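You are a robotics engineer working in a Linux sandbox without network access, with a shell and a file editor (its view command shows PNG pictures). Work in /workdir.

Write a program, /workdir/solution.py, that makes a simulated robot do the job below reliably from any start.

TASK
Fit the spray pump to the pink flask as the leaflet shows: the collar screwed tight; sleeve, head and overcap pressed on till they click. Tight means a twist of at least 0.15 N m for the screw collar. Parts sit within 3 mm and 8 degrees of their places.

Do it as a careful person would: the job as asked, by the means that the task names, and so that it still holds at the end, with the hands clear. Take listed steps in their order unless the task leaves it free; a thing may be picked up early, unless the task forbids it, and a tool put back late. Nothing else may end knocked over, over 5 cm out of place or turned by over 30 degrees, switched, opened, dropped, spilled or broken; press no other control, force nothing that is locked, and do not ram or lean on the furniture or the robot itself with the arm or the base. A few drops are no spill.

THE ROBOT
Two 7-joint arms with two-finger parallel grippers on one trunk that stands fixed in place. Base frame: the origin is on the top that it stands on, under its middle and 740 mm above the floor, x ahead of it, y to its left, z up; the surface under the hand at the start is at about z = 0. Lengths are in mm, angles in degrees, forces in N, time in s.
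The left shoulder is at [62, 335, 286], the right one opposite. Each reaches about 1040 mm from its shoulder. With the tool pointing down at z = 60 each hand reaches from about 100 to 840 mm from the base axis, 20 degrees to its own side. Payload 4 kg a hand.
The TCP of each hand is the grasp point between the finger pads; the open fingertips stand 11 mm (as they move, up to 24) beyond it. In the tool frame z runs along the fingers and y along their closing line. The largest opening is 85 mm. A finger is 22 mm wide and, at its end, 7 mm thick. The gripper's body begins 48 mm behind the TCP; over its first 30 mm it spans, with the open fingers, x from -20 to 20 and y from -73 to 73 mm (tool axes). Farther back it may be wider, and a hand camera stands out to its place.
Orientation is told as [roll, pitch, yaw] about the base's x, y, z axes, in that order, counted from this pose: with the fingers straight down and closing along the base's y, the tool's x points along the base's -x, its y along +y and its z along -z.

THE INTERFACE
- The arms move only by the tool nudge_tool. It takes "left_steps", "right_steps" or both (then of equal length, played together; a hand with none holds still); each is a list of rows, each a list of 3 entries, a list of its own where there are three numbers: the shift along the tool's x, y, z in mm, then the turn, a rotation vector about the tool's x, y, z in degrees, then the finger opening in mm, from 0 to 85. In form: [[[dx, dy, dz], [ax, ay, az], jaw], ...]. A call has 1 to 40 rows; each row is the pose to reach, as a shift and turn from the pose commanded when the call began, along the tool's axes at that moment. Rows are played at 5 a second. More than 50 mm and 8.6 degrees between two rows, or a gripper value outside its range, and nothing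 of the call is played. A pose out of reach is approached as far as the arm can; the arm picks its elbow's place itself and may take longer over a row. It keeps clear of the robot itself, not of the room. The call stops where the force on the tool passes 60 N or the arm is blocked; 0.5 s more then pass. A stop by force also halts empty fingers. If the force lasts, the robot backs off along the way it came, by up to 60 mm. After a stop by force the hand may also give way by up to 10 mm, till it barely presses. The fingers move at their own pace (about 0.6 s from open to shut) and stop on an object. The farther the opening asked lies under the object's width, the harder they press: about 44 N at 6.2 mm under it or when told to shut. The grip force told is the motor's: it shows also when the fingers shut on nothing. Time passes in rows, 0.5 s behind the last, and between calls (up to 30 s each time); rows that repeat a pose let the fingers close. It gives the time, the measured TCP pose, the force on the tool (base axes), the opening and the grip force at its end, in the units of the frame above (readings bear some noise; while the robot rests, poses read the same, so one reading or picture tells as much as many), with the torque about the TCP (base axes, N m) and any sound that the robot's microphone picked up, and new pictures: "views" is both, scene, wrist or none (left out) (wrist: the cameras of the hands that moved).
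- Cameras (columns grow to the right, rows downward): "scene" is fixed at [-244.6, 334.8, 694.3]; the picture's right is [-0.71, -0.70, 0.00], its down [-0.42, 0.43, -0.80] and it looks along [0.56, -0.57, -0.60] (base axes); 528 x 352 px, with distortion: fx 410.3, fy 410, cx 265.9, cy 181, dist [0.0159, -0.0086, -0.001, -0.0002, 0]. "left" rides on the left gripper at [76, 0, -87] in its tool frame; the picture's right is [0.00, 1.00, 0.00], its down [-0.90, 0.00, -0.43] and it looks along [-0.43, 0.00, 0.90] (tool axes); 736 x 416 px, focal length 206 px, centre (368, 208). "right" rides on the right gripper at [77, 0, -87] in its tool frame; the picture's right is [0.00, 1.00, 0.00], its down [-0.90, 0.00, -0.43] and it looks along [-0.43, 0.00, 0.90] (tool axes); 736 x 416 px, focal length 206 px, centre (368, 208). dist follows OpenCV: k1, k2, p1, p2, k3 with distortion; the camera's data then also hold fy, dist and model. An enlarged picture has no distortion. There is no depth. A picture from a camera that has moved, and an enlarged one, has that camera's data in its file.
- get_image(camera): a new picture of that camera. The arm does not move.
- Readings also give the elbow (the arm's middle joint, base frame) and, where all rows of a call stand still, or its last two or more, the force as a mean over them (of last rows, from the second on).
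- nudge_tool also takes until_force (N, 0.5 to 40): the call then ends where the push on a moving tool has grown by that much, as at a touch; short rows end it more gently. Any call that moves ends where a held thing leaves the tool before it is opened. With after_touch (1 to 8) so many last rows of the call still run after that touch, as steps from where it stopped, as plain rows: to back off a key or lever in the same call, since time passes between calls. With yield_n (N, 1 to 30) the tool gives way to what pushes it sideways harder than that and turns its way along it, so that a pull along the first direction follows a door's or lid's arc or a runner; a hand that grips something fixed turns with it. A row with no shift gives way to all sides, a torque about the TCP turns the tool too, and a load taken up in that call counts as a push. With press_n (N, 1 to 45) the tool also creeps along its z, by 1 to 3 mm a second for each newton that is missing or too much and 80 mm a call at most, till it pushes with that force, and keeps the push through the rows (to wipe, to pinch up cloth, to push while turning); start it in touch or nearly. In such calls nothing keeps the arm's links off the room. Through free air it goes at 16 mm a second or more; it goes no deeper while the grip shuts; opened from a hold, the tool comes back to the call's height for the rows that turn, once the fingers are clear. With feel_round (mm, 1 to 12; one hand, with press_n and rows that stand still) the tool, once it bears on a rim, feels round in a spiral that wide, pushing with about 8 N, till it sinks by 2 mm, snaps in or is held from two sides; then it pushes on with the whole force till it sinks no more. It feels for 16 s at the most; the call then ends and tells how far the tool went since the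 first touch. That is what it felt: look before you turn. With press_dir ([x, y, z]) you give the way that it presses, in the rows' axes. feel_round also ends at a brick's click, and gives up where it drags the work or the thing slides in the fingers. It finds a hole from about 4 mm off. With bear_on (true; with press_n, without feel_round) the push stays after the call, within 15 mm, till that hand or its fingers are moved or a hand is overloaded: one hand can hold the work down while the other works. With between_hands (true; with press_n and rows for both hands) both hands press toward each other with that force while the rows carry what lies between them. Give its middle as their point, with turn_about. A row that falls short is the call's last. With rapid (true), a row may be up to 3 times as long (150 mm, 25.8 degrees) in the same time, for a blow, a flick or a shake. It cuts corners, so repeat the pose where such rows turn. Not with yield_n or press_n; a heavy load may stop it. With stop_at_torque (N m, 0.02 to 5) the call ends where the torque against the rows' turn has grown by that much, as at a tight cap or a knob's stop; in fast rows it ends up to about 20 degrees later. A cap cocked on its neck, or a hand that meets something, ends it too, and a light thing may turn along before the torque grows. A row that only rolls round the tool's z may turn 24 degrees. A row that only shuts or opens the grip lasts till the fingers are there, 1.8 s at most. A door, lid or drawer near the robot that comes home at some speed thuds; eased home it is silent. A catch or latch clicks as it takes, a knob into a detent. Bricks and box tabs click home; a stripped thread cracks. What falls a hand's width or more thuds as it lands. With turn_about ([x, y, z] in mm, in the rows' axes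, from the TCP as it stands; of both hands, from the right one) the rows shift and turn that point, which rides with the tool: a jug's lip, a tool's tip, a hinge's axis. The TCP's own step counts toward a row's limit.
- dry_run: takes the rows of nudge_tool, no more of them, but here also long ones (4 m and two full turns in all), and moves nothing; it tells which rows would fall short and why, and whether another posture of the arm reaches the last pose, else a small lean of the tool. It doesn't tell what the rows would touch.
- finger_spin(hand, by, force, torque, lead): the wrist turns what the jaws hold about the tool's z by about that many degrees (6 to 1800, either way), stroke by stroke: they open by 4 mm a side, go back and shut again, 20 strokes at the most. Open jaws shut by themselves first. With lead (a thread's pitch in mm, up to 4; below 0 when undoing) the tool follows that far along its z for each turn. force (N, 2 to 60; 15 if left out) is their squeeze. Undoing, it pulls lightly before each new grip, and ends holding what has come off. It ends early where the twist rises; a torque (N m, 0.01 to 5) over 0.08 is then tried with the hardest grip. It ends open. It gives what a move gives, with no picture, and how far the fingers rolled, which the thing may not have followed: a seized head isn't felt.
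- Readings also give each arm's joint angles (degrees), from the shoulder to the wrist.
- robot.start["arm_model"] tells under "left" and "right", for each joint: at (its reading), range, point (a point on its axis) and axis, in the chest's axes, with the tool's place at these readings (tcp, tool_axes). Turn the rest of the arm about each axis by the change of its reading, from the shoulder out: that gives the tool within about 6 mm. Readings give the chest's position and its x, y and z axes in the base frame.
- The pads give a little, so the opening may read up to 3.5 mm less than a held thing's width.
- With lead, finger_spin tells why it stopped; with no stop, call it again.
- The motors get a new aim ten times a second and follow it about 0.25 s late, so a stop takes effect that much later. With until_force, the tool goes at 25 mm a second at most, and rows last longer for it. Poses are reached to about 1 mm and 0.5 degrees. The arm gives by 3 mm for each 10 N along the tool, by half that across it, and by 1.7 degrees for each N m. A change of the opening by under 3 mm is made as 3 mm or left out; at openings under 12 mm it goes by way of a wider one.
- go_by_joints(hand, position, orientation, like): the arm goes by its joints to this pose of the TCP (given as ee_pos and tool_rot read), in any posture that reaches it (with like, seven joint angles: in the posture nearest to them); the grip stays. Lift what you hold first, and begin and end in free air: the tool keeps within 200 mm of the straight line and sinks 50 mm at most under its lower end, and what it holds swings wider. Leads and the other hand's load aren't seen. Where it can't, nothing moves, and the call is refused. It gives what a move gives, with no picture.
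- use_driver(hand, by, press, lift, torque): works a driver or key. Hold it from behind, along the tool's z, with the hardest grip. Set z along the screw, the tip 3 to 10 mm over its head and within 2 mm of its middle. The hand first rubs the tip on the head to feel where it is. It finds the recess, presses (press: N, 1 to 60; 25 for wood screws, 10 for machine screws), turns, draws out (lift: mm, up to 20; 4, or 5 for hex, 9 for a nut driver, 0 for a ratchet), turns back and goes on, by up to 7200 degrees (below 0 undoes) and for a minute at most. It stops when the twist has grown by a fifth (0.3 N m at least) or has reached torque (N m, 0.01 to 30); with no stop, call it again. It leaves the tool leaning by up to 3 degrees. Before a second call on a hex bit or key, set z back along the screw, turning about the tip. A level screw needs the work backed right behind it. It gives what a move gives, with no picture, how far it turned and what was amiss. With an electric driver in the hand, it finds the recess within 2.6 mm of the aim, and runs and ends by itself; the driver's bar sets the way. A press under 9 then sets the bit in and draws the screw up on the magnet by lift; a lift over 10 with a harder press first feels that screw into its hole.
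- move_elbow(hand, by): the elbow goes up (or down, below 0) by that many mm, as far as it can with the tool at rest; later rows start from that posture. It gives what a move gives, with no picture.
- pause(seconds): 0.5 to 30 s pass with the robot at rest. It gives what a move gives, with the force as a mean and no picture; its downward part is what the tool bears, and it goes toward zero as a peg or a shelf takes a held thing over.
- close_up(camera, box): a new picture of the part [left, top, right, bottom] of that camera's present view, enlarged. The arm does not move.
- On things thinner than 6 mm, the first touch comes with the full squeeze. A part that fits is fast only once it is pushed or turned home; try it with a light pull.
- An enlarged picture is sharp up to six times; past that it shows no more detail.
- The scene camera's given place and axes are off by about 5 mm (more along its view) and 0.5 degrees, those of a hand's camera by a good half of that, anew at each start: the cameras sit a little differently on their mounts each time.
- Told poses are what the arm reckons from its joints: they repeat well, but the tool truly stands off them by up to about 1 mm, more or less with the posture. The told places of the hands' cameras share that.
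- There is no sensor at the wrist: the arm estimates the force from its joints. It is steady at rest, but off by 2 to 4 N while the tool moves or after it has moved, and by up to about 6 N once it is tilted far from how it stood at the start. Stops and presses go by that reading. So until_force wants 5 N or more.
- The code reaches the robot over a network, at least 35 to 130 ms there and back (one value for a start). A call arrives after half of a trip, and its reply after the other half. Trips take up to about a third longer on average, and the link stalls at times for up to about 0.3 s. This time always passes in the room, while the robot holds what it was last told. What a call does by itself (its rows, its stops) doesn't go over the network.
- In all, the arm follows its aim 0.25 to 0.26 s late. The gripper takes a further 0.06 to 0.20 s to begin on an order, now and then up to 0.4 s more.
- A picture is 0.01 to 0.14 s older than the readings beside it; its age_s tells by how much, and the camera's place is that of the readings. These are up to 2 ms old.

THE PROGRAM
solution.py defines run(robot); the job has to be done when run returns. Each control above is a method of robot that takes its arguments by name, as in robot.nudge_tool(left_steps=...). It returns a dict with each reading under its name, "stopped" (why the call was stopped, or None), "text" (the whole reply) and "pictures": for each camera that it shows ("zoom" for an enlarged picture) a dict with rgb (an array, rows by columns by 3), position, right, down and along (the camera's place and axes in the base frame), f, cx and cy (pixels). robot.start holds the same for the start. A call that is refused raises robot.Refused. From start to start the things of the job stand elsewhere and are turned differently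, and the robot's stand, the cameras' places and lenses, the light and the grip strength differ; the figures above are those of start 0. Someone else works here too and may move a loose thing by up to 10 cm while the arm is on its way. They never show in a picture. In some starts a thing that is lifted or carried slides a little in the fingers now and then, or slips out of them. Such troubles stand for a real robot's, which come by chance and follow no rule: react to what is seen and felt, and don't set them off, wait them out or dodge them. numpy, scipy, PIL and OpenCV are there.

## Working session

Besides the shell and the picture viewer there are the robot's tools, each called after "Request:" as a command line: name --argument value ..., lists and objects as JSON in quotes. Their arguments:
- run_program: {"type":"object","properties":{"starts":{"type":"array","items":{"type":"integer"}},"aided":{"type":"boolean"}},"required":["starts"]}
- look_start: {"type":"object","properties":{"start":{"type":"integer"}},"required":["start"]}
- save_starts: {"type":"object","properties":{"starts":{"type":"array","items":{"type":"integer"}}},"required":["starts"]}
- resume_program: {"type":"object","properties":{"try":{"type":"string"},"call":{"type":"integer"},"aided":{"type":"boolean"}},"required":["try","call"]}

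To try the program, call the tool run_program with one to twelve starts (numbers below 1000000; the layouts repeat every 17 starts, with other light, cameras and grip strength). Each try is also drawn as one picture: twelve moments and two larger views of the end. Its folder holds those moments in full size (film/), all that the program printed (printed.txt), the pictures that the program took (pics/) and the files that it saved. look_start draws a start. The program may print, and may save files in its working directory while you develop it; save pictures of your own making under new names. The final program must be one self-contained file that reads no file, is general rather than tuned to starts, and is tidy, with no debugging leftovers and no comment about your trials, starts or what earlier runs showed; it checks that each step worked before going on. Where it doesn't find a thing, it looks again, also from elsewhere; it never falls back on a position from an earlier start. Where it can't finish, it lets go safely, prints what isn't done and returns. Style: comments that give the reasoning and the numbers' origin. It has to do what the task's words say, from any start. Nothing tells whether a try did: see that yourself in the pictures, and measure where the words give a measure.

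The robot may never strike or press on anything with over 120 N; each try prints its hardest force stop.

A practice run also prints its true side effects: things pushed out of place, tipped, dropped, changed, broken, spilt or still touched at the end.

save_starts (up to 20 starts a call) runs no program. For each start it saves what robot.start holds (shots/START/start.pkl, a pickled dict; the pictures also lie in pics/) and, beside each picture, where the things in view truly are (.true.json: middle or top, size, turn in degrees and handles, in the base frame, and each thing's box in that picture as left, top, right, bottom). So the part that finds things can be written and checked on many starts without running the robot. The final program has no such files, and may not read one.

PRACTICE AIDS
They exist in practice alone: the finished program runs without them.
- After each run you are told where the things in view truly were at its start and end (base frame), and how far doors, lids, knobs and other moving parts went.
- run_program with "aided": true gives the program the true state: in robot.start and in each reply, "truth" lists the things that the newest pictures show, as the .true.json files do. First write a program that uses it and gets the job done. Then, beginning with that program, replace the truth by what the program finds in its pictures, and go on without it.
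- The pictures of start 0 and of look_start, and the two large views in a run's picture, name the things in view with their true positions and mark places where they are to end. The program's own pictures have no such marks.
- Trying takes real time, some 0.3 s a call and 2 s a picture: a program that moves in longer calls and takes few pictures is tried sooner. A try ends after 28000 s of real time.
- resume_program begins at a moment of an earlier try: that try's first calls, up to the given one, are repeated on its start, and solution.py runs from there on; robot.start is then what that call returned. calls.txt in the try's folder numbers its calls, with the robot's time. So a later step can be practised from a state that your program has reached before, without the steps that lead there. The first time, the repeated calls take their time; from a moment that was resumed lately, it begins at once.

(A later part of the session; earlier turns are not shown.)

```bash
cd /workdir && ls && wc -l src/*.py dev/*.py
```

```text
__pycache__
dev
layouts.txt
pics
runs
shots
solution.py
src
start0
   15 src/00_head.py
  212 src/10_solids.py
   80 src/20_things.py
  216 src/30_sight.py
  135 src/35_finding.py
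  266 src/40_arm.py
  135 src/50_bench.py
   59 dev/base.py
   44 dev/lib.py
   34 dev/log.py
   42 dev/meas.py
   15 dev/mont.py
    5 dev/sub.py
   18 dev/t1.py
   11 dev/t2.py
   38 dev/t3.py
   14 dev/t4.py
    7 dev/truth.py
   53 dev/x1.py
   40 dev/x2.py
 1439 total
```

```bash
cd /workdir && cat src/00_head.py src/10_solids.py src/20_things.py
```

```text
"""Fit the spray pump to the pink flask, in the order of the leaflet."""

import copy
import itertools
from collections import namedtuple

import cv2
import numpy as np
from scipy.ndimage import map_coordinates
from scipy.optimize import least_squares, minimize
from scipy.spatial.transform import Rotation


class Trouble(Exception):
    """A step did not come out as planned."""


# ---------------------------------------------------------------------------
# Solids
# ---------------------------------------------------------------------------

UP = np.array([0.0, 0.0, 1.0])


def unit(v):
    v = np.asarray(v, float)
    return v / (np.linalg.norm(v, axis=-1, keepdims=True) + 1e-12)


def turn(axis, degrees):
    """Rotation matrix about an axis."""
    return Rotation.from_rotvec(unit(axis) * degrees, degrees=True).as_matrix()


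def angle(a, b):
    return float(np.degrees(np.arccos(np.clip(unit(a) @ unit(b), -1, 1))))


def heading(degrees, elevation=0.0):
    a, e = np.radians(degrees), np.radians(elevation)
    return np.array([np.cos(a) * np.cos(e), np.sin(a) * np.cos(e), np.sin(e)])


def azimuth(v):
    return float(np.degrees(np.arctan2(v[1], v[0])))


def wrap(degrees):
    return (degrees + 180.0) % 360.0 - 180.0


def swing(a, b):
    """The least rotation that takes direction a to direction b."""
    n = np.cross(a, b)
    if np.linalg.norm(n) < 1e-9:
        n = frame_about(a)[:, 0]
    return turn(n, angle(a, b))


def frame_about(z):
    """Some right-handed frame (columns) whose third axis is z."""
    x = unit(np.cross(UP if abs(z[2]) < 0.9 else [0.0, 1.0, 0.0], z))
    return np.column_stack([x, np.cross(z, x), z])


class Box:
    """A block, given by its least and greatest corner in a frame of its own."""

    def __init__(self, low, high, origin=(0, 0, 0), axes=np.eye(3)):
        low, high = np.array(low, float), np.array(high, float)
        self.axes = axes
        self.half = np.abs(high - low) / 2
        self.centre = np.asarray(origin, float) + axes @ (low + high) / 2
        extent = np.abs(axes) @ self.half
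        self.least, self.most = self.centre - extent, self.centre + extent

    def moved(self, origin, axes):
        return Box(-self.half, self.half, origin + axes @ self.centre, axes @ self.axes)

    def corners(self):
        signs = np.array(list(itertools.product((-1, 1), repeat=3)))
        return self.centre + (signs * self.half) @ self.axes.T

    def surface(self, spacing):
        counts = np.ceil(2 * self.half / spacing).astype(int) + 1
        lattice = np.stack(np.meshgrid(*(np.linspace(-1, 1, n) for n in counts)), -1).reshape(-1, 3)
        return self.centre + (lattice[np.abs(lattice).max(1) == 1] * self.half) @ self.axes.T

    def distance(self, points):
        q = np.abs((points - self.centre) @ self.axes) - self.half
        return np.linalg.norm(np.maximum(q, 0), axis=-1) + np.minimum(q.max(-1), 0)

    def blocks(self, points, ends):
        """Which of the lines from the points to the ends pass through it."""
        o = (points - self.centre) @ self.axes
        d = (ends - points) @ self.axes + 1e-12
        t0, t1 = (-self.half - o) / d, (self.half - o) / d
        enter, leave = np.minimum(t0, t1).max(-1), np.maximum(t0, t1).min(-1)
        return (enter < leave) & (leave > 0) & (enter < 1)


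class Shape:
    """A turned solid.

    The profile is a closed line of (radius, height, weight) that runs up the
    outside and down the inside. The weight tells how plainly the ring at that
    corner shows where it is no outline.
    """

    def __init__(self, profile):
        profile = np.array(profile, float)
        self.start, self.weight = profile[:, :2], profile[:, 2]
        self.end = np.roll(self.start, -1, axis=0)
        along = unit(self.end - self.start)
        self.normal = np.column_stack([along[:, 1], -along[:, 0]])
        self.radius = self.start[:, 0].max()
        self.low, self.high = self.start[:, 1].min(), self.start[:, 1].max()
        self.middle = (self.low + self.high) / 2
        self.size = np.hypot(2 * self.radius, self.high - self.low)
        self.outer = (self.normal[:, 0] > 0.3) & (self.start[:, 0] + self.end[:, 0] > 0)


class Piece:
    """A turned solid at a place: foot is its height 0, axis points to its top."""

    def __init__(self, shape, foot, axis=UP):
        self.shape, self.foot, self.axis = shape, np.array(foot, float), unit(axis)
        ends = np.array([self.at(shape.low), self.at(shape.high)])
        extent = shape.radius * np.sqrt(np.maximum(1 - self.axis ** 2, 0))
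        self.least, self.most = ends.min(0) - extent, ends.max(0) + extent

    def at(self, height):
        return self.foot + height * self.axis

    @property
    def centre(self):
        return self.at(self.shape.middle)

    @property
    def tilt(self):
        return angle(self.axis, UP)

    def moved(self, origin, axes):
        return Piece(self.shape, origin + axes @ self.foot, axes @ self.axis)

    def seen_from(self, origin, axes):
        return Piece(self.shape, axes.T @ (self.foot - origin), axes.T @ self.axis)

    def rings(self, count=12):
        """Points round each corner of the profile."""
        a = np.arange(count) * 2 * np.pi / count
        ring = np.column_stack([np.cos(a), np.sin(a), 0 * a]) @ frame_about(self.axis).T
        return np.concatenate([self.at(h) + r * ring for r, h in self.shape.start if r > 0])

    def distance(self, points):
        """Distance to its outside, taken as a stack of cylinders."""
        h = (points - self.foot) @ self.axis
        r = np.sqrt(np.maximum(((points - self.foot) ** 2).sum(-1) - h * h, 0))
        best = np.full(h.shape, np.inf)
        shape = self.shape
        for (r0, h0), (r1, h1) in zip(shape.start[shape.outer], shape.end[shape.outer]):
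            dr, dh = r - max(r0, r1), np.maximum(h0 - h, h - h1)
            outside = np.hypot(np.maximum(dr, 0), np.maximum(dh, 0))
            best = np.minimum(best, outside + np.minimum(np.maximum(dr, dh), 0))
        return best

    def blocks(self, points, ends):
        """Which of the lines from the points to the ends meet its surface."""
        axes = frame_about(self.axis)
        o, d = (points - self.foot) @ axes, (ends - points) @ axes + 1e-12
        oo, od, dd = [(u[:, :2] * v[:, :2]).sum(1)[:, None] for u, v in ((o, o), (o, d), (d, d))]
        oz, dz = o[:, 2:], d[:, 2:]
        (r0, h0), (r1, h1) = self.shape.start.T, self.shape.end.T
        flat = h0 == h1
        t = (h0[flat] - oz) / dz
        r = np.sqrt(np.maximum(oo + 2 * t * od + t * t * dd, 0))
        hit = ((t > 0) & (t < 1) & ((r - r0[flat]) * (r - r1[flat]) < 0)).any(1)
        # On a cone the radius is linear in the height, which makes a quadratic in t.
        r0, h0, r1, h1 = (v[~flat & (r0 + r1 > 0)] for v in (r0, h0, r1, h1))
        slope = (r1 - r0) / (h1 - h0)
        k0, k1 = r0 + slope * (oz - h0), slope * dz
        a, b, c = dd - k1 * k1 + 1e-12, od - k0 * k1, oo - k0 * k0
        real = b * b > a * c
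        root = np.sqrt(np.where(real, b * b - a * c, 0))
        for t in ((-b - root) / a, (-b + root) / a):
            h = oz + t * dz
            hit |= (real & (t > 0) & (t < 1) & ((h - h0) * (h - h1) < 0)).any(1)
        return hit

    def edges(self, eye, spacing):
        """The edges that face the eye: points, tangents, outward directions,
        weights, and whether each is part of the outline."""
        shape, axes = self.shape, frame_about(self.axis)
        e = (eye - self.foot) @ axes
        toward, reach = np.arctan2(e[1], e[0]), np.hypot(e[0], e[1]) + 1e-9
        rows = []
        corner_normal = unit(shape.normal + np.roll(shape.normal, 1, axis=0))
        for (r, h), (nr, nh), weight in zip(shape.start, corner_normal, shape.weight):
            if r > 0:
                n = max(10, int(2 * np.pi * r / spacing))
                a = toward + (np.arange(n) + 0.5) * 2 * np.pi / n
                c, s, one = np.cos(a), np.sin(a), np.ones(n)
                rows.append(np.column_stack([r * c, r * s, h * one, -s, c, 0 * one,
                                             nr * c, nr * s, nh * one, weight * one]))
        for i in np.flatnonzero(shape.outer):
            (r0, h0), (r1, h1), (nr, nh) = shape.start[i], shape.end[i], shape.normal[i]
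            # A cone's side lines are where its surface lies edge-on to the eye.
            cos = (r0 - nh / nr * (e[2] - h0)) / reach
            n = int(np.hypot(r1 - r0, h1 - h0) / spacing)
            if abs(cos) < 1 and n:
                k, one = (np.arange(n) + 0.5) / n, np.ones(n)
                r, h = r0 + k * (r1 - r0), h0 + k * (h1 - h0)
                for a in (toward - np.arccos(cos), toward + np.arccos(cos)):
                    c, s = np.cos(a) * one, np.sin(a) * one
                    rows.append(np.column_stack([r * c, r * s, h, -nh * c, -nh * s, nr * one,
                                                 nr * c, nr * s, nh * one, 0.7 * one]))
        rows = np.concatenate(rows)
        points, tangents, outward = (rows[:, i:i + 3] @ axes.T for i in (0, 3, 6))
        points += self.foot
        lifted = points + 0.05 * outward
        keep = ~self.blocks(lifted, eye)
        lifted = lifted[keep]
        outline = ~self.blocks(lifted, 2 * lifted - eye)
        weight = np.where(outline, 1.0, rows[keep, 9])
        used = weight > 0
        return (points[keep][used], tangents[keep][used], outward[keep][used],
                weight[used], outline[used])


# ---------------------------------------------------------------------------
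# The things of the job, as measured in enlarged pictures
# ---------------------------------------------------------------------------

class Part:
    """A part of the pump. Heights on the part count from its foot.

    seat:    its foot's height over the flask's rim when it is home
    band:    from and to which height it is widest, where the pads take it
    free:    how much of its foot the fingers must leave free, to put it on
    let_go:  how far over its seat it is let go
    """

    def __init__(self, name, profile, seat, band, free, let_go):
        self.name, self.shape = name, Shape(profile)
        self.seat, self.band, self.free, self.let_go = seat, band, free, let_go


SEAL = Part("seal", [(6.6, 0, 1), (7.3, 0.8, 0), (7.3, 8, 0), (11, 8, 0.3), (11, 10, 0.4),
                     (6.3, 10, 0.3), (5.3, 9, 0.7), (5.3, 0, 1)],
            seat=-8, band=(8, 10), free=4.5, let_go=4.5)
BODY = Part("pump body", [(0, 0, 0), (1.1, 0, 0), (1.8, 2, 0), (1.8, 60, 0), (2.8, 60, 0), (5, 65, 0),
                          (5, 90, 0), (10.6, 90, 0.5), (10.6, 92, 0.5), (4.8, 92, 0.7), (3.7, 90.6, 0.6),
                          (3.7, 66, 0), (0, 66, 0)],
            seat=-88, band=(90, 92), free=87, let_go=4)
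SPRING = Part("spring", [(0, 0, 0), (3.1, 0, 0), (3.1, 18, 0), (0, 18, 0)],
              seat=-22, band=(0, 18), free=9, let_go=18.5)
PISTON = Part("piston", [(0, 0, 0), (2.6, 0, 0), (3.45, 1, 0), (3.45, 6, 0.3), (2, 8, 0), (2, 27, 0),
                         (1.2, 28, 0.2), (0, 28, 0)],
              seat=-4, band=(8, 27), free=17, let_go=0)
COLLAR = Part("collar", [(12, 0, 0.5), (13.65, 0, 0.5), (13.65, 20, 0.5), (7, 20, 0.4), (7, 25, 0.7),
                         (2.65, 25, 0.8), (2.65, 17, 0.5), (12, 17, 0)],
              seat=-13, band=(0, 20), free=8, let_go=7)
SLEEVE = Part("sleeve", [(14.2, 0, 0.7), (15.85, 0, 0.7), (15.85, 21.7, 0.2), (15.1, 22.5, 0.6),
                         (7.85, 22.5, 0.9), (7.85, 20.5, 0.7), (14.2, 20.5, 0)],
              seat=-13, band=(0, 21.7), free=8, let_go=2)
HEAD = Part("head", [(2.3, 0, 0.7), (6.5, 0, 0.5), (6.5, 13, 0.5), (5.5, 14, 0.5), (0, 14, 0),
                     (0, 8, 0), (2.3, 8, 0)],
            seat=16, band=(0, 13), free=4, let_go=2)
OVERCAP = Part("overcap", [(16.5, 0, 0.7), (18.6, 0, 0.7), (18.6, 39.5, 0.5), (17.1, 41, 0.5), (0, 41, 0),
                           (0, 39, 0), (16.5, 39, 0)],
               seat=-4, band=(0, 39.5), free=20, let_go=2)
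PARTS = (SEAL, BODY, SPRING, PISTON, COLLAR, SLEEVE, HEAD, OVERCAP)

# The flask's neck, with the rim at height 0, and the rim's height over the table.
NECK = Shape([(7.5, -15, 0), (11.2, -15, 0), (11.2, -0.6, 0), (10.6, 0, 0.4), (8.1, 0, 0.3), (7.5, -0.6, 1)])
RIM = 108.0


class Fixture:
    """A larger thing, as boxes that stand on the table with their length along x.

    faces: the boxes that it is known by, with their colours
    rest:  further boxes that the hands have to keep off
    """

    def __init__(self, name, faces, rest=()):
        self.name, self.faces = name, faces
        self.boxes = [box for box, _ in faces] + list(rest)

    def stood(self, x, y, yaw):
        return [box.moved(np.array([x, y, 0.0]), turn(UP, yaw)) for box in self.boxes]


# The flask in its stand, which is bolted down by a tab at each end.
FLASK = Fixture("flask", [(Box((-25, -18, 30), (25, 18, 93)), "pink"), (Box((-40, -33, 0), (40, 33, 30)), "wood")],
                [Box((-62, -11, 0), (62, 11, 6))])
PUMP_HOLDER = Fixture("pump holder", [(Box((-92, -28, 0), (92, 28, 20)), "wood"),
                                      (Box((-92, -28, 20), (-47, 28, 82)), "wood")])
CLOSURE_HOLDER = Fixture("closure holder", [(Box((-100, -28, 0), (100, 28, 12)), "wood")],
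                         [Box((-86, -17, 12), (86, 17, 17))])
# An A3 board that leans back, toward +y, with its foot and its prop.
LEAFLET = Fixture("leaflet", [(Box((-210, 0, -2), (210, 299, 0), (0, -96, 0), turn((1, 0, 0), 62)), "print")],
                  [Box((-210, -96, 0), (210, 97, 6)), Box((-210, 0, 0), (210, 97, 170))])
TABLE = Box((-2000, -2000, -100), (2000, 2000, 0))
# The robot's post, its plate, and the feet of the arms.
TRUNK = [Box((-35, -35, 0), (35, 35, 1200)), Box((-70, -70, 0), (70, 70, 25)),
         Box((10, 280, 0), (110, 380, 200)), Box((10, -380, 0), (110, -280, 200))]
```

```bash
cd /workdir && cat src/30_sight.py src/35_finding.py
```

```text
# ---------------------------------------------------------------------------
# Fitting solids to pictures
# ---------------------------------------------------------------------------

# The edge response that a wrong fit collects in an ordinary picture.
CHANCE = 0.2


class View:
    """A picture with its camera; solids are the things known to hide others in it."""

    def __init__(self, rgb, eye, axes, focal, centre, solids=()):
        self.rgb, self.eye, self.axes = rgb, eye, axes
        self.focal, self.centre, self.solids = focal, np.array(centre, float), list(solids)
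        self.table, self.cache = None, {}

    @staticmethod
    def of(picture):
        axes = np.column_stack([picture[name] for name in ("right", "down", "along")])
        # The camera's data count from the picture's corner, arrays from a pixel's middle.
        return View(np.asarray(picture["rgb"]), np.array(picture["position"], float), axes,
                    picture["f"], (picture["cx"] - 0.5, picture["cy"] - 0.5))

    def but(self, **changes):
        view = copy.copy(self)
        view.__dict__.update(changes)
        return view

    def corrected(self, error):
        """With the camera shifted (mm) and turned (degrees) along its own axes."""
        spin = Rotation.from_rotvec(error[3:], degrees=True).as_matrix()
        return self.but(eye=self.eye + self.axes @ error[:3], axes=self.axes @ spin)

    def repainted(self, rgb):
        return self.but(rgb=rgb, cache={})

    def project(self, points):
        q = (np.asarray(points, float) - self.eye) @ self.axes
        return q[..., :2] / np.maximum(q[..., 2:], 1.0) * self.focal + self.centre

    def ray(self, pixel):
        return unit(self.axes @ np.append((np.asarray(pixel) - self.centre) / self.focal, 1))

    def on_level(self, pixel, z):
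        ray = self.ray(pixel)
        return self.eye + ray * (z - self.eye[2]) / min(ray[2], -1e-3)

    def scale(self, point):
        """Pixels to the millimetre at a point."""
        return self.focal / max((point - self.eye) @ self.axes[:, 2], 1.0)

    def holds(self, pixels, border=0):
        size = np.array(self.rgb.shape[1::-1])
        return ((pixels >= border) & (pixels <= size - 1 - border)).all(-1)

    def hidden(self, points):
        out = np.zeros(len(points), bool)
        for solid in self.solids:
            out |= solid.blocks(points, self.eye)
        return out

    def shrunk(self, by):
        key = ("shrunk", by)
        if key not in self.cache:
            h, w = self.rgb.shape[:2]
            whole = self.rgb[:h - h % by, :w - w % by].astype(np.float32)
            self.cache[key] = cv2.resize(whole, (w // by, h // by), interpolation=cv2.INTER_AREA), {}
        rgb, cache = self.cache[key]
        return self.but(rgb=rgb, cache=cache, focal=self.focal / by,
                        centre=(self.centre + 0.5) / by - 0.5)

    def edge_field(self):
        """Per pixel, the cosine and sine of twice the edge's direction, scaled to
        about 1 on any clear edge. A matching edge so counts for a fit, a crossing
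        one against it, and clutter for nothing."""
        if "edges" not in self.cache:
            # The square root lifts the edges of dark things.
            image = cv2.GaussianBlur(np.sqrt(self.rgb.astype(np.float32) + 4), (0, 0), 1.0)
            gx, gy = (cv2.Sobel(image, cv2.CV_32F, *d, scale=1 / 8) for d in ((1, 0), (0, 1)))
            xx, yy, xy = (gx * gx).sum(2), (gy * gy).sum(2), (gx * gy).sum(2)
            # Most of a picture is plain, so its median gradient is the grain.
            grain = 6 * np.median(xx + yy) + 0.03 ** 2
            peak = cv2.dilate(xx + yy, np.ones((5, 5), np.uint8)) + grain
            self.cache["edges"] = np.dstack([(xx - yy) / peak, 2 * xy / peak])
        return self.cache["edges"]


class Trace:
    """The edges of a piece as a view should show them."""

    def __init__(self, view, piece, spacing):
        points, tangents, outward, weight, outline = piece.edges(view.eye, spacing)
        pixels = view.project(points)
        keep = view.holds(pixels, 2) & ~view.hidden(points + 0.3 * outward)
        self.view, self.piece = view, piece
        self.points, self.pixels, self.outline = points[keep], pixels[keep], outline[keep]
        along = view.project(self.points + 0.1 * tangents[keep]) - self.pixels
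        # An edge counts by the length that it shows, in mm.
        shown = np.linalg.norm(along, axis=1) / (0.1 * view.scale(piece.centre))
        self.weight = weight[keep] * np.minimum(shown, 1) * spacing
        self.normals = unit(along[:, ::-1] * [1, -1])
        nx, ny = self.normals.T
        self.doubled = np.column_stack([nx * nx - ny * ny, 2 * nx * ny])

    def response(self, offsets):
        """How well the picture has each edge at these offsets (px) across it."""
        at = (self.pixels[:, None] + offsets[:, None] * self.normals[:, None]).astype(np.float32)
        field = cv2.remap(self.view.edge_field(), at, None, cv2.INTER_LINEAR)
        return (field * self.doubled[:, None]).sum(2)

    def misses(self, reach):
        """How far off (px) the best edge within reach lies, and how clear it is."""
        offsets = np.arange(-reach - 0.5, reach + 0.6, 0.5)
        response = self.response(offsets)
        best = 1 + np.argmax((response * np.exp(-0.5 * (offsets / reach) ** 2))[:, 1:-1], axis=1)
        before, peak, after = (response[np.arange(len(best)), best + i] for i in (-1, 0, 1))
        between = (after - before) / np.maximum(4 * peak - 2 * before - 2 * after, 1e-3)
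        return offsets[best] + 0.5 * np.clip(between, -1, 1), np.maximum(peak, 0)

    def shift_scores(self, reach):
        """The summed response for every shift of the whole trace by up to reach px."""
        field = np.pad(self.view.edge_field(), ((reach, reach), (reach, reach), (0, 0)))
        scores = np.zeros((2 * reach + 1, 2 * reach + 1), np.float32)
        factors = (self.doubled * self.weight[:, None]).astype(np.float32)
        for (u, v), factor in zip(np.rint(self.pixels).astype(int), factors):
            scores += field[v:v + 2 * reach + 1, u:u + 2 * reach + 1] @ factor
        return cv2.GaussianBlur(scores, (0, 0), 0.7)


def at_scale(view, piece, millimetres):
    """The view, shrunk till a pixel spans about so much at the piece."""
    return view.shrunk(max(1, int(round(view.scale(piece.centre) * millimetres))))


def spacing_for(piece):
    return float(np.clip(piece.shape.size / 35, 0.5, 1.2))


def search(views, piece, shifts, cost=0.0):
    """The best of the given shifts of a piece, by all views together, and its score."""
    total = np.zeros(len(shifts)) - cost
    for view in views:
        view = at_scale(view, piece, 0.35)
        trace = Trace(view, piece, 1.3 * spacing_for(piece))
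        moves = view.project(piece.centre + shifts) - view.project(piece.centre)
        reach = int(np.abs(moves).max()) + 2
        at = (moves + reach).astype(np.float32)[:, None]
        chunks = np.array_split(at, len(at) // 30000 + 1)
        scores = trace.shift_scores(reach)
        total += np.concatenate([cv2.remap(scores, c, None, cv2.INTER_LINEAR)[:, 0] for c in chunks])
        total -= CHANCE * trace.weight.sum()
    best = int(np.argmax(total))
    return Piece(piece.shape, piece.foot + shifts[best], piece.axis), float(total[best])


def refine(scene, spread, start=None, reaches=(0.9, 0.6, 0.4, 0.3, 0.3)):
    """Gauss-Newton fit of some numbers to the edges in the pictures.

    scene(numbers) gives pairs of a view and a piece. The numbers are expected
    at zero, give or take the spread; reaches are in mm.
    """
    spread = np.asarray(spread, float)
    x = np.zeros(len(spread)) if start is None else np.array(start, float)
    for reach in reaches:
        normal, pull = np.diag(spread ** -2), -x * spread ** -2
        varied = [scene(x + 0.01 * step) for step in np.eye(len(x))]
        for i, (view, piece) in enumerate(scene(x)):
            small = at_scale(view, piece, 0.15)
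            trace = Trace(small, piece, spacing_for(piece))
            if not len(trace.points):
                continue
            scale = small.scale(piece.centre)
            miss, clear = trace.misses(max(reach * scale, 1.5))
            miss /= scale
            base, slopes = view.project(trace.points), []
            for other_view, other in (pairs[i] for pairs in varied):
                moved = other.foot + (trace.points - piece.foot) @ swing(piece.axis, other.axis).T
                slopes.append(((other_view.project(moved) - base) * trace.normals).sum(1))
            slopes = np.array(slopes).T / (0.01 * view.scale(piece.centre))
            # A millimetre of clear edge is good to about 0.4 mm; strays fade out.
            weight = trace.weight * clear / (1 + (2 * miss / reach) ** 2) / 0.4 ** 2
            normal += slopes.T @ (slopes * weight[:, None])
            pull += slopes.T @ (miss * weight)
        x += np.linalg.solve(normal, pull)
    return x


def support(views, piece):
    """The share of a piece's edges that the views show, and a score for comparing
    poses, in which an edge that is missing counts against."""
    found = expected = 0.0
    for view in views:
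        small = at_scale(view, piece, 0.2)
        trace = Trace(small, piece, spacing_for(piece))
        if len(trace.points):
            slack = max(0.2 * small.scale(piece.centre), 0.8)
            found += trace.weight @ trace.response(np.linspace(-slack, slack, 5)).max(1)
            expected += trace.weight.sum()
    return found / max(expected, 8.0), found - 1.5 * CHANCE * expected


def nudged(piece, x, axes=np.eye(3)):
    """The piece, shifted by x[:3] along the axes and tipped by x[3:5] about its middle."""
    across = unit(axes[:, 1] - piece.axis * (axes[:, 1] @ piece.axis))
    if not across.any():
        across = axes[:, 0]
    tip = x[3] * across + x[4] * np.cross(piece.axis, across)
    axis = Rotation.from_rotvec(tip, degrees=True).apply(piece.axis)
    return Piece(piece.shape, piece.centre + axes @ x[:3] - piece.shape.middle * axis, axis)


def grid(*spans, step):
    ranges = [np.linspace(-span, span, 2 * int(span / step) + 1) * (span >= step) for span in spans]
    return np.stack(np.meshgrid(*ranges), -1).reshape(-1, len(spans))


# ---------------------------------------------------------------------------
# Telling things by colour and shape
# ---------------------------------------------------------------------------

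# Ranges of log(red / green), log(blue / green) and log(brightness), each less
# that of the teal table. That takes out the light and the camera's colour cast.
COLOURS = {
    "table": ((-0.3, 0.16), (-0.12, 0.12), (-3, 3)),
    "wood": ((0.47, 0.8), (-0.5, -0.2), (-3, 3)),
    "pink": ((0.58, 1.2), (0.02, 0.4), (-3, 3)),
    "crimson": ((0.75, 3), (0.08, 2), (-3, 3)),
    "red": ((0.85, 2), (-0.4, -0.04), (-3, 3)),
    "gold": ((-0.2, 1.1), (-3, -0.52), (-3, 3)),
    "blue": ((-0.5, 0.3), (0.2, 1), (-3, 3)),
    "white": ((0.2, 0.5), (-0.15, 0.13), (0.1, 3)),
    "black": ((0.2, 0.5), (-0.1, 0.13), (-3, 0.1)),
    "grey": ((0.16, 0.5), (-0.12, 0.13), (-3, 3)),
}


def tints(rgb):
    logs = np.log(cv2.GaussianBlur(rgb.astype(np.float32), (0, 0), 0.8) + 6)
    return np.dstack([logs[..., 0] - logs[..., 1], logs[..., 2] - logs[..., 1], logs.max(2)])


def table_tint(rgb):
    """The table's tint in a picture, or None if it shows too little of it."""
    tint = tints(rgb)
    teal = (tint[..., 0] < -0.18) & (np.abs(tint[..., 1]) < 0.2)
    return np.median(tint[teal], axis=0) if teal.mean() > 0.1 else None


def coloured(view, colour):
    if "tints" not in view.cache:
        view.cache["tints"] = tints(view.rgb) - view.table
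    low, high = np.array(COLOURS[colour]).T
    return ((view.cache["tints"] > low) & (view.cache["tints"] < high)).all(2)


def disc(view, point, millimetres):
    size = 2 * max(int(round(millimetres * view.scale(point) / 2)), 1) + 1
    return cv2.getStructuringElement(cv2.MORPH_ELLIPSE, (size, size))


def sampled(view, image, points):
    """An image's values where the points fall, and which of them fall on it."""
    pixels = view.project(points)
    inside = view.holds(pixels) & ((points - view.eye) @ view.axes[:, 2] > 1)
    values = np.zeros(len(points))
    values[inside] = map_coordinates(image.astype(np.float32, copy=False), pixels[inside].T[::-1], order=1)
    return values, inside


def evidence(view, colour):
    """Per pixel: 1 for the colour, -1 for bare table, and a little against for the rest."""
    if colour not in view.cache:
        if colour == "print":
            # Walls and floor are as white as the leaflet, but have no pink drawings.
            paper, ink = coloured(view, "white"), coloured(view, "pink")
            drawn = ink & (cv2.blur(paper.astype(np.float32), (25, 25)) > 0.3)
            near = cv2.distanceTransform((~drawn).astype(np.uint8), cv2.DIST_L2, 3) < 22
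            mask = near & ~coloured(view, "table") & ~coloured(view, "wood")
        else:
            mask = coloured(view, colour)
        marks = np.where(mask, 1, np.where(coloured(view, "table"), -1, -0.2))
        view.cache[colour] = cv2.GaussianBlur(marks.astype(np.float32), (0, 0), 1.5)
    return view.cache[colour]


def agreement(views, colour, points):
    """For each point, the mean evidence for a colour in the views that have it in the picture."""
    values, seen = np.sum([sampled(view, evidence(view, colour), points) for view in views], axis=0)
    return values / (seen + 0.3)


def place_fixture(fixture, views, area, taken=()):
    """Where a fixture stands within an area of points (x, y), as (x, y, yaw), and how
    well that agrees with the views. It can't stand inside solids that are taken."""
    def scores(places, spacing):
        c, s = np.cos(np.radians(places[:, 2:])), np.sin(np.radians(places[:, 2:]))
        total = []
        for box, colour in fixture.faces:
            x, y, z = box.surface(spacing).T
            points = np.stack([places[:, :1] + c * x - s * y, places[:, 1:2] + s * x + c * y, 0 * c + z], -1)
            flat = points.reshape(-1, 3)
            value = agreement(views, colour, flat)
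            for solid in taken:
                value[solid.distance(flat) < 0] = -1
            total.append(value.reshape(len(places), -1).mean(1))
        return np.mean(total, axis=0)

    box, colour = fixture.faces[0]
    middles = agreement(views, colour, np.column_stack([area, np.full(len(area), box.centre[2])]))
    seeds = area[np.argsort(-middles)[:max(int((middles > 0.3).sum()), 1)]]
    places = np.array([(*seed, yaw) for seed in seeds for yaw in range(0, 360, 10)], float)
    size = box.half.max()
    rough, fits = scores(places, size / 2), []
    for _ in range(4):
        start = places[np.argmax(rough)]
        fit = minimize(lambda place: -scores(place[None], size / 6)[0], start, method="Nelder-Mead",
                       options=dict(initial_simplex=start + np.vstack([np.zeros(3), np.diag([6, 6, 4])]),
                                    xatol=0.2, fatol=1e-3))
        fits.append((-fit.fun, tuple(fit.x)))
        # The next start is a different answer, such as the same place turned end for end.
        rough[(np.linalg.norm(places[:, :2] - start[:2], axis=1) < size / 2)
              & (np.abs(wrap(places[:, 2] - start[2])) < 45)] = -9
    score, place = max(fits)
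    return place, score


def calibrate(views, rim):
    """A camera's error on its mount and the rim's place, from its pictures of the neck."""
    seen = []
    for view in views:
        neck, _ = search([view], Piece(NECK, rim), grid(12, 12, 0, step=0.3))
        if support([view], neck)[0] > 0.33:
            seen.append((view, view.project(neck.foot)))
    # The mount is good to about 3 mm and 0.3 degrees, and each centre to 0.3 mm.
    spread = np.array([3, 3, 3, 0.3, 0.3, 0.3, 15, 15])

    def misses(x):
        return np.array([(view.corrected(x[:6]).project(rim + [*x[6:], 0]) - pixel) / view.scale(rim)
                         for view, pixel in seen])

    while len(seen) >= 4:
        x = least_squares(lambda x: np.append(misses(x) / 0.3, x / spread), np.zeros(8), method="lm").x
        worst = np.linalg.norm(misses(x), axis=1)
        if worst.max() < 1:
            x = refine(lambda x: [(view.corrected(x[:6]), Piece(NECK, rim + [*x[6:], 0])) for view, _ in seen],
                       spread, x)
            return x[:6], rim + [*x[6:], 0]
        del seen[np.argmax(worst)]
    raise Trouble("the flask's neck does not show")
```

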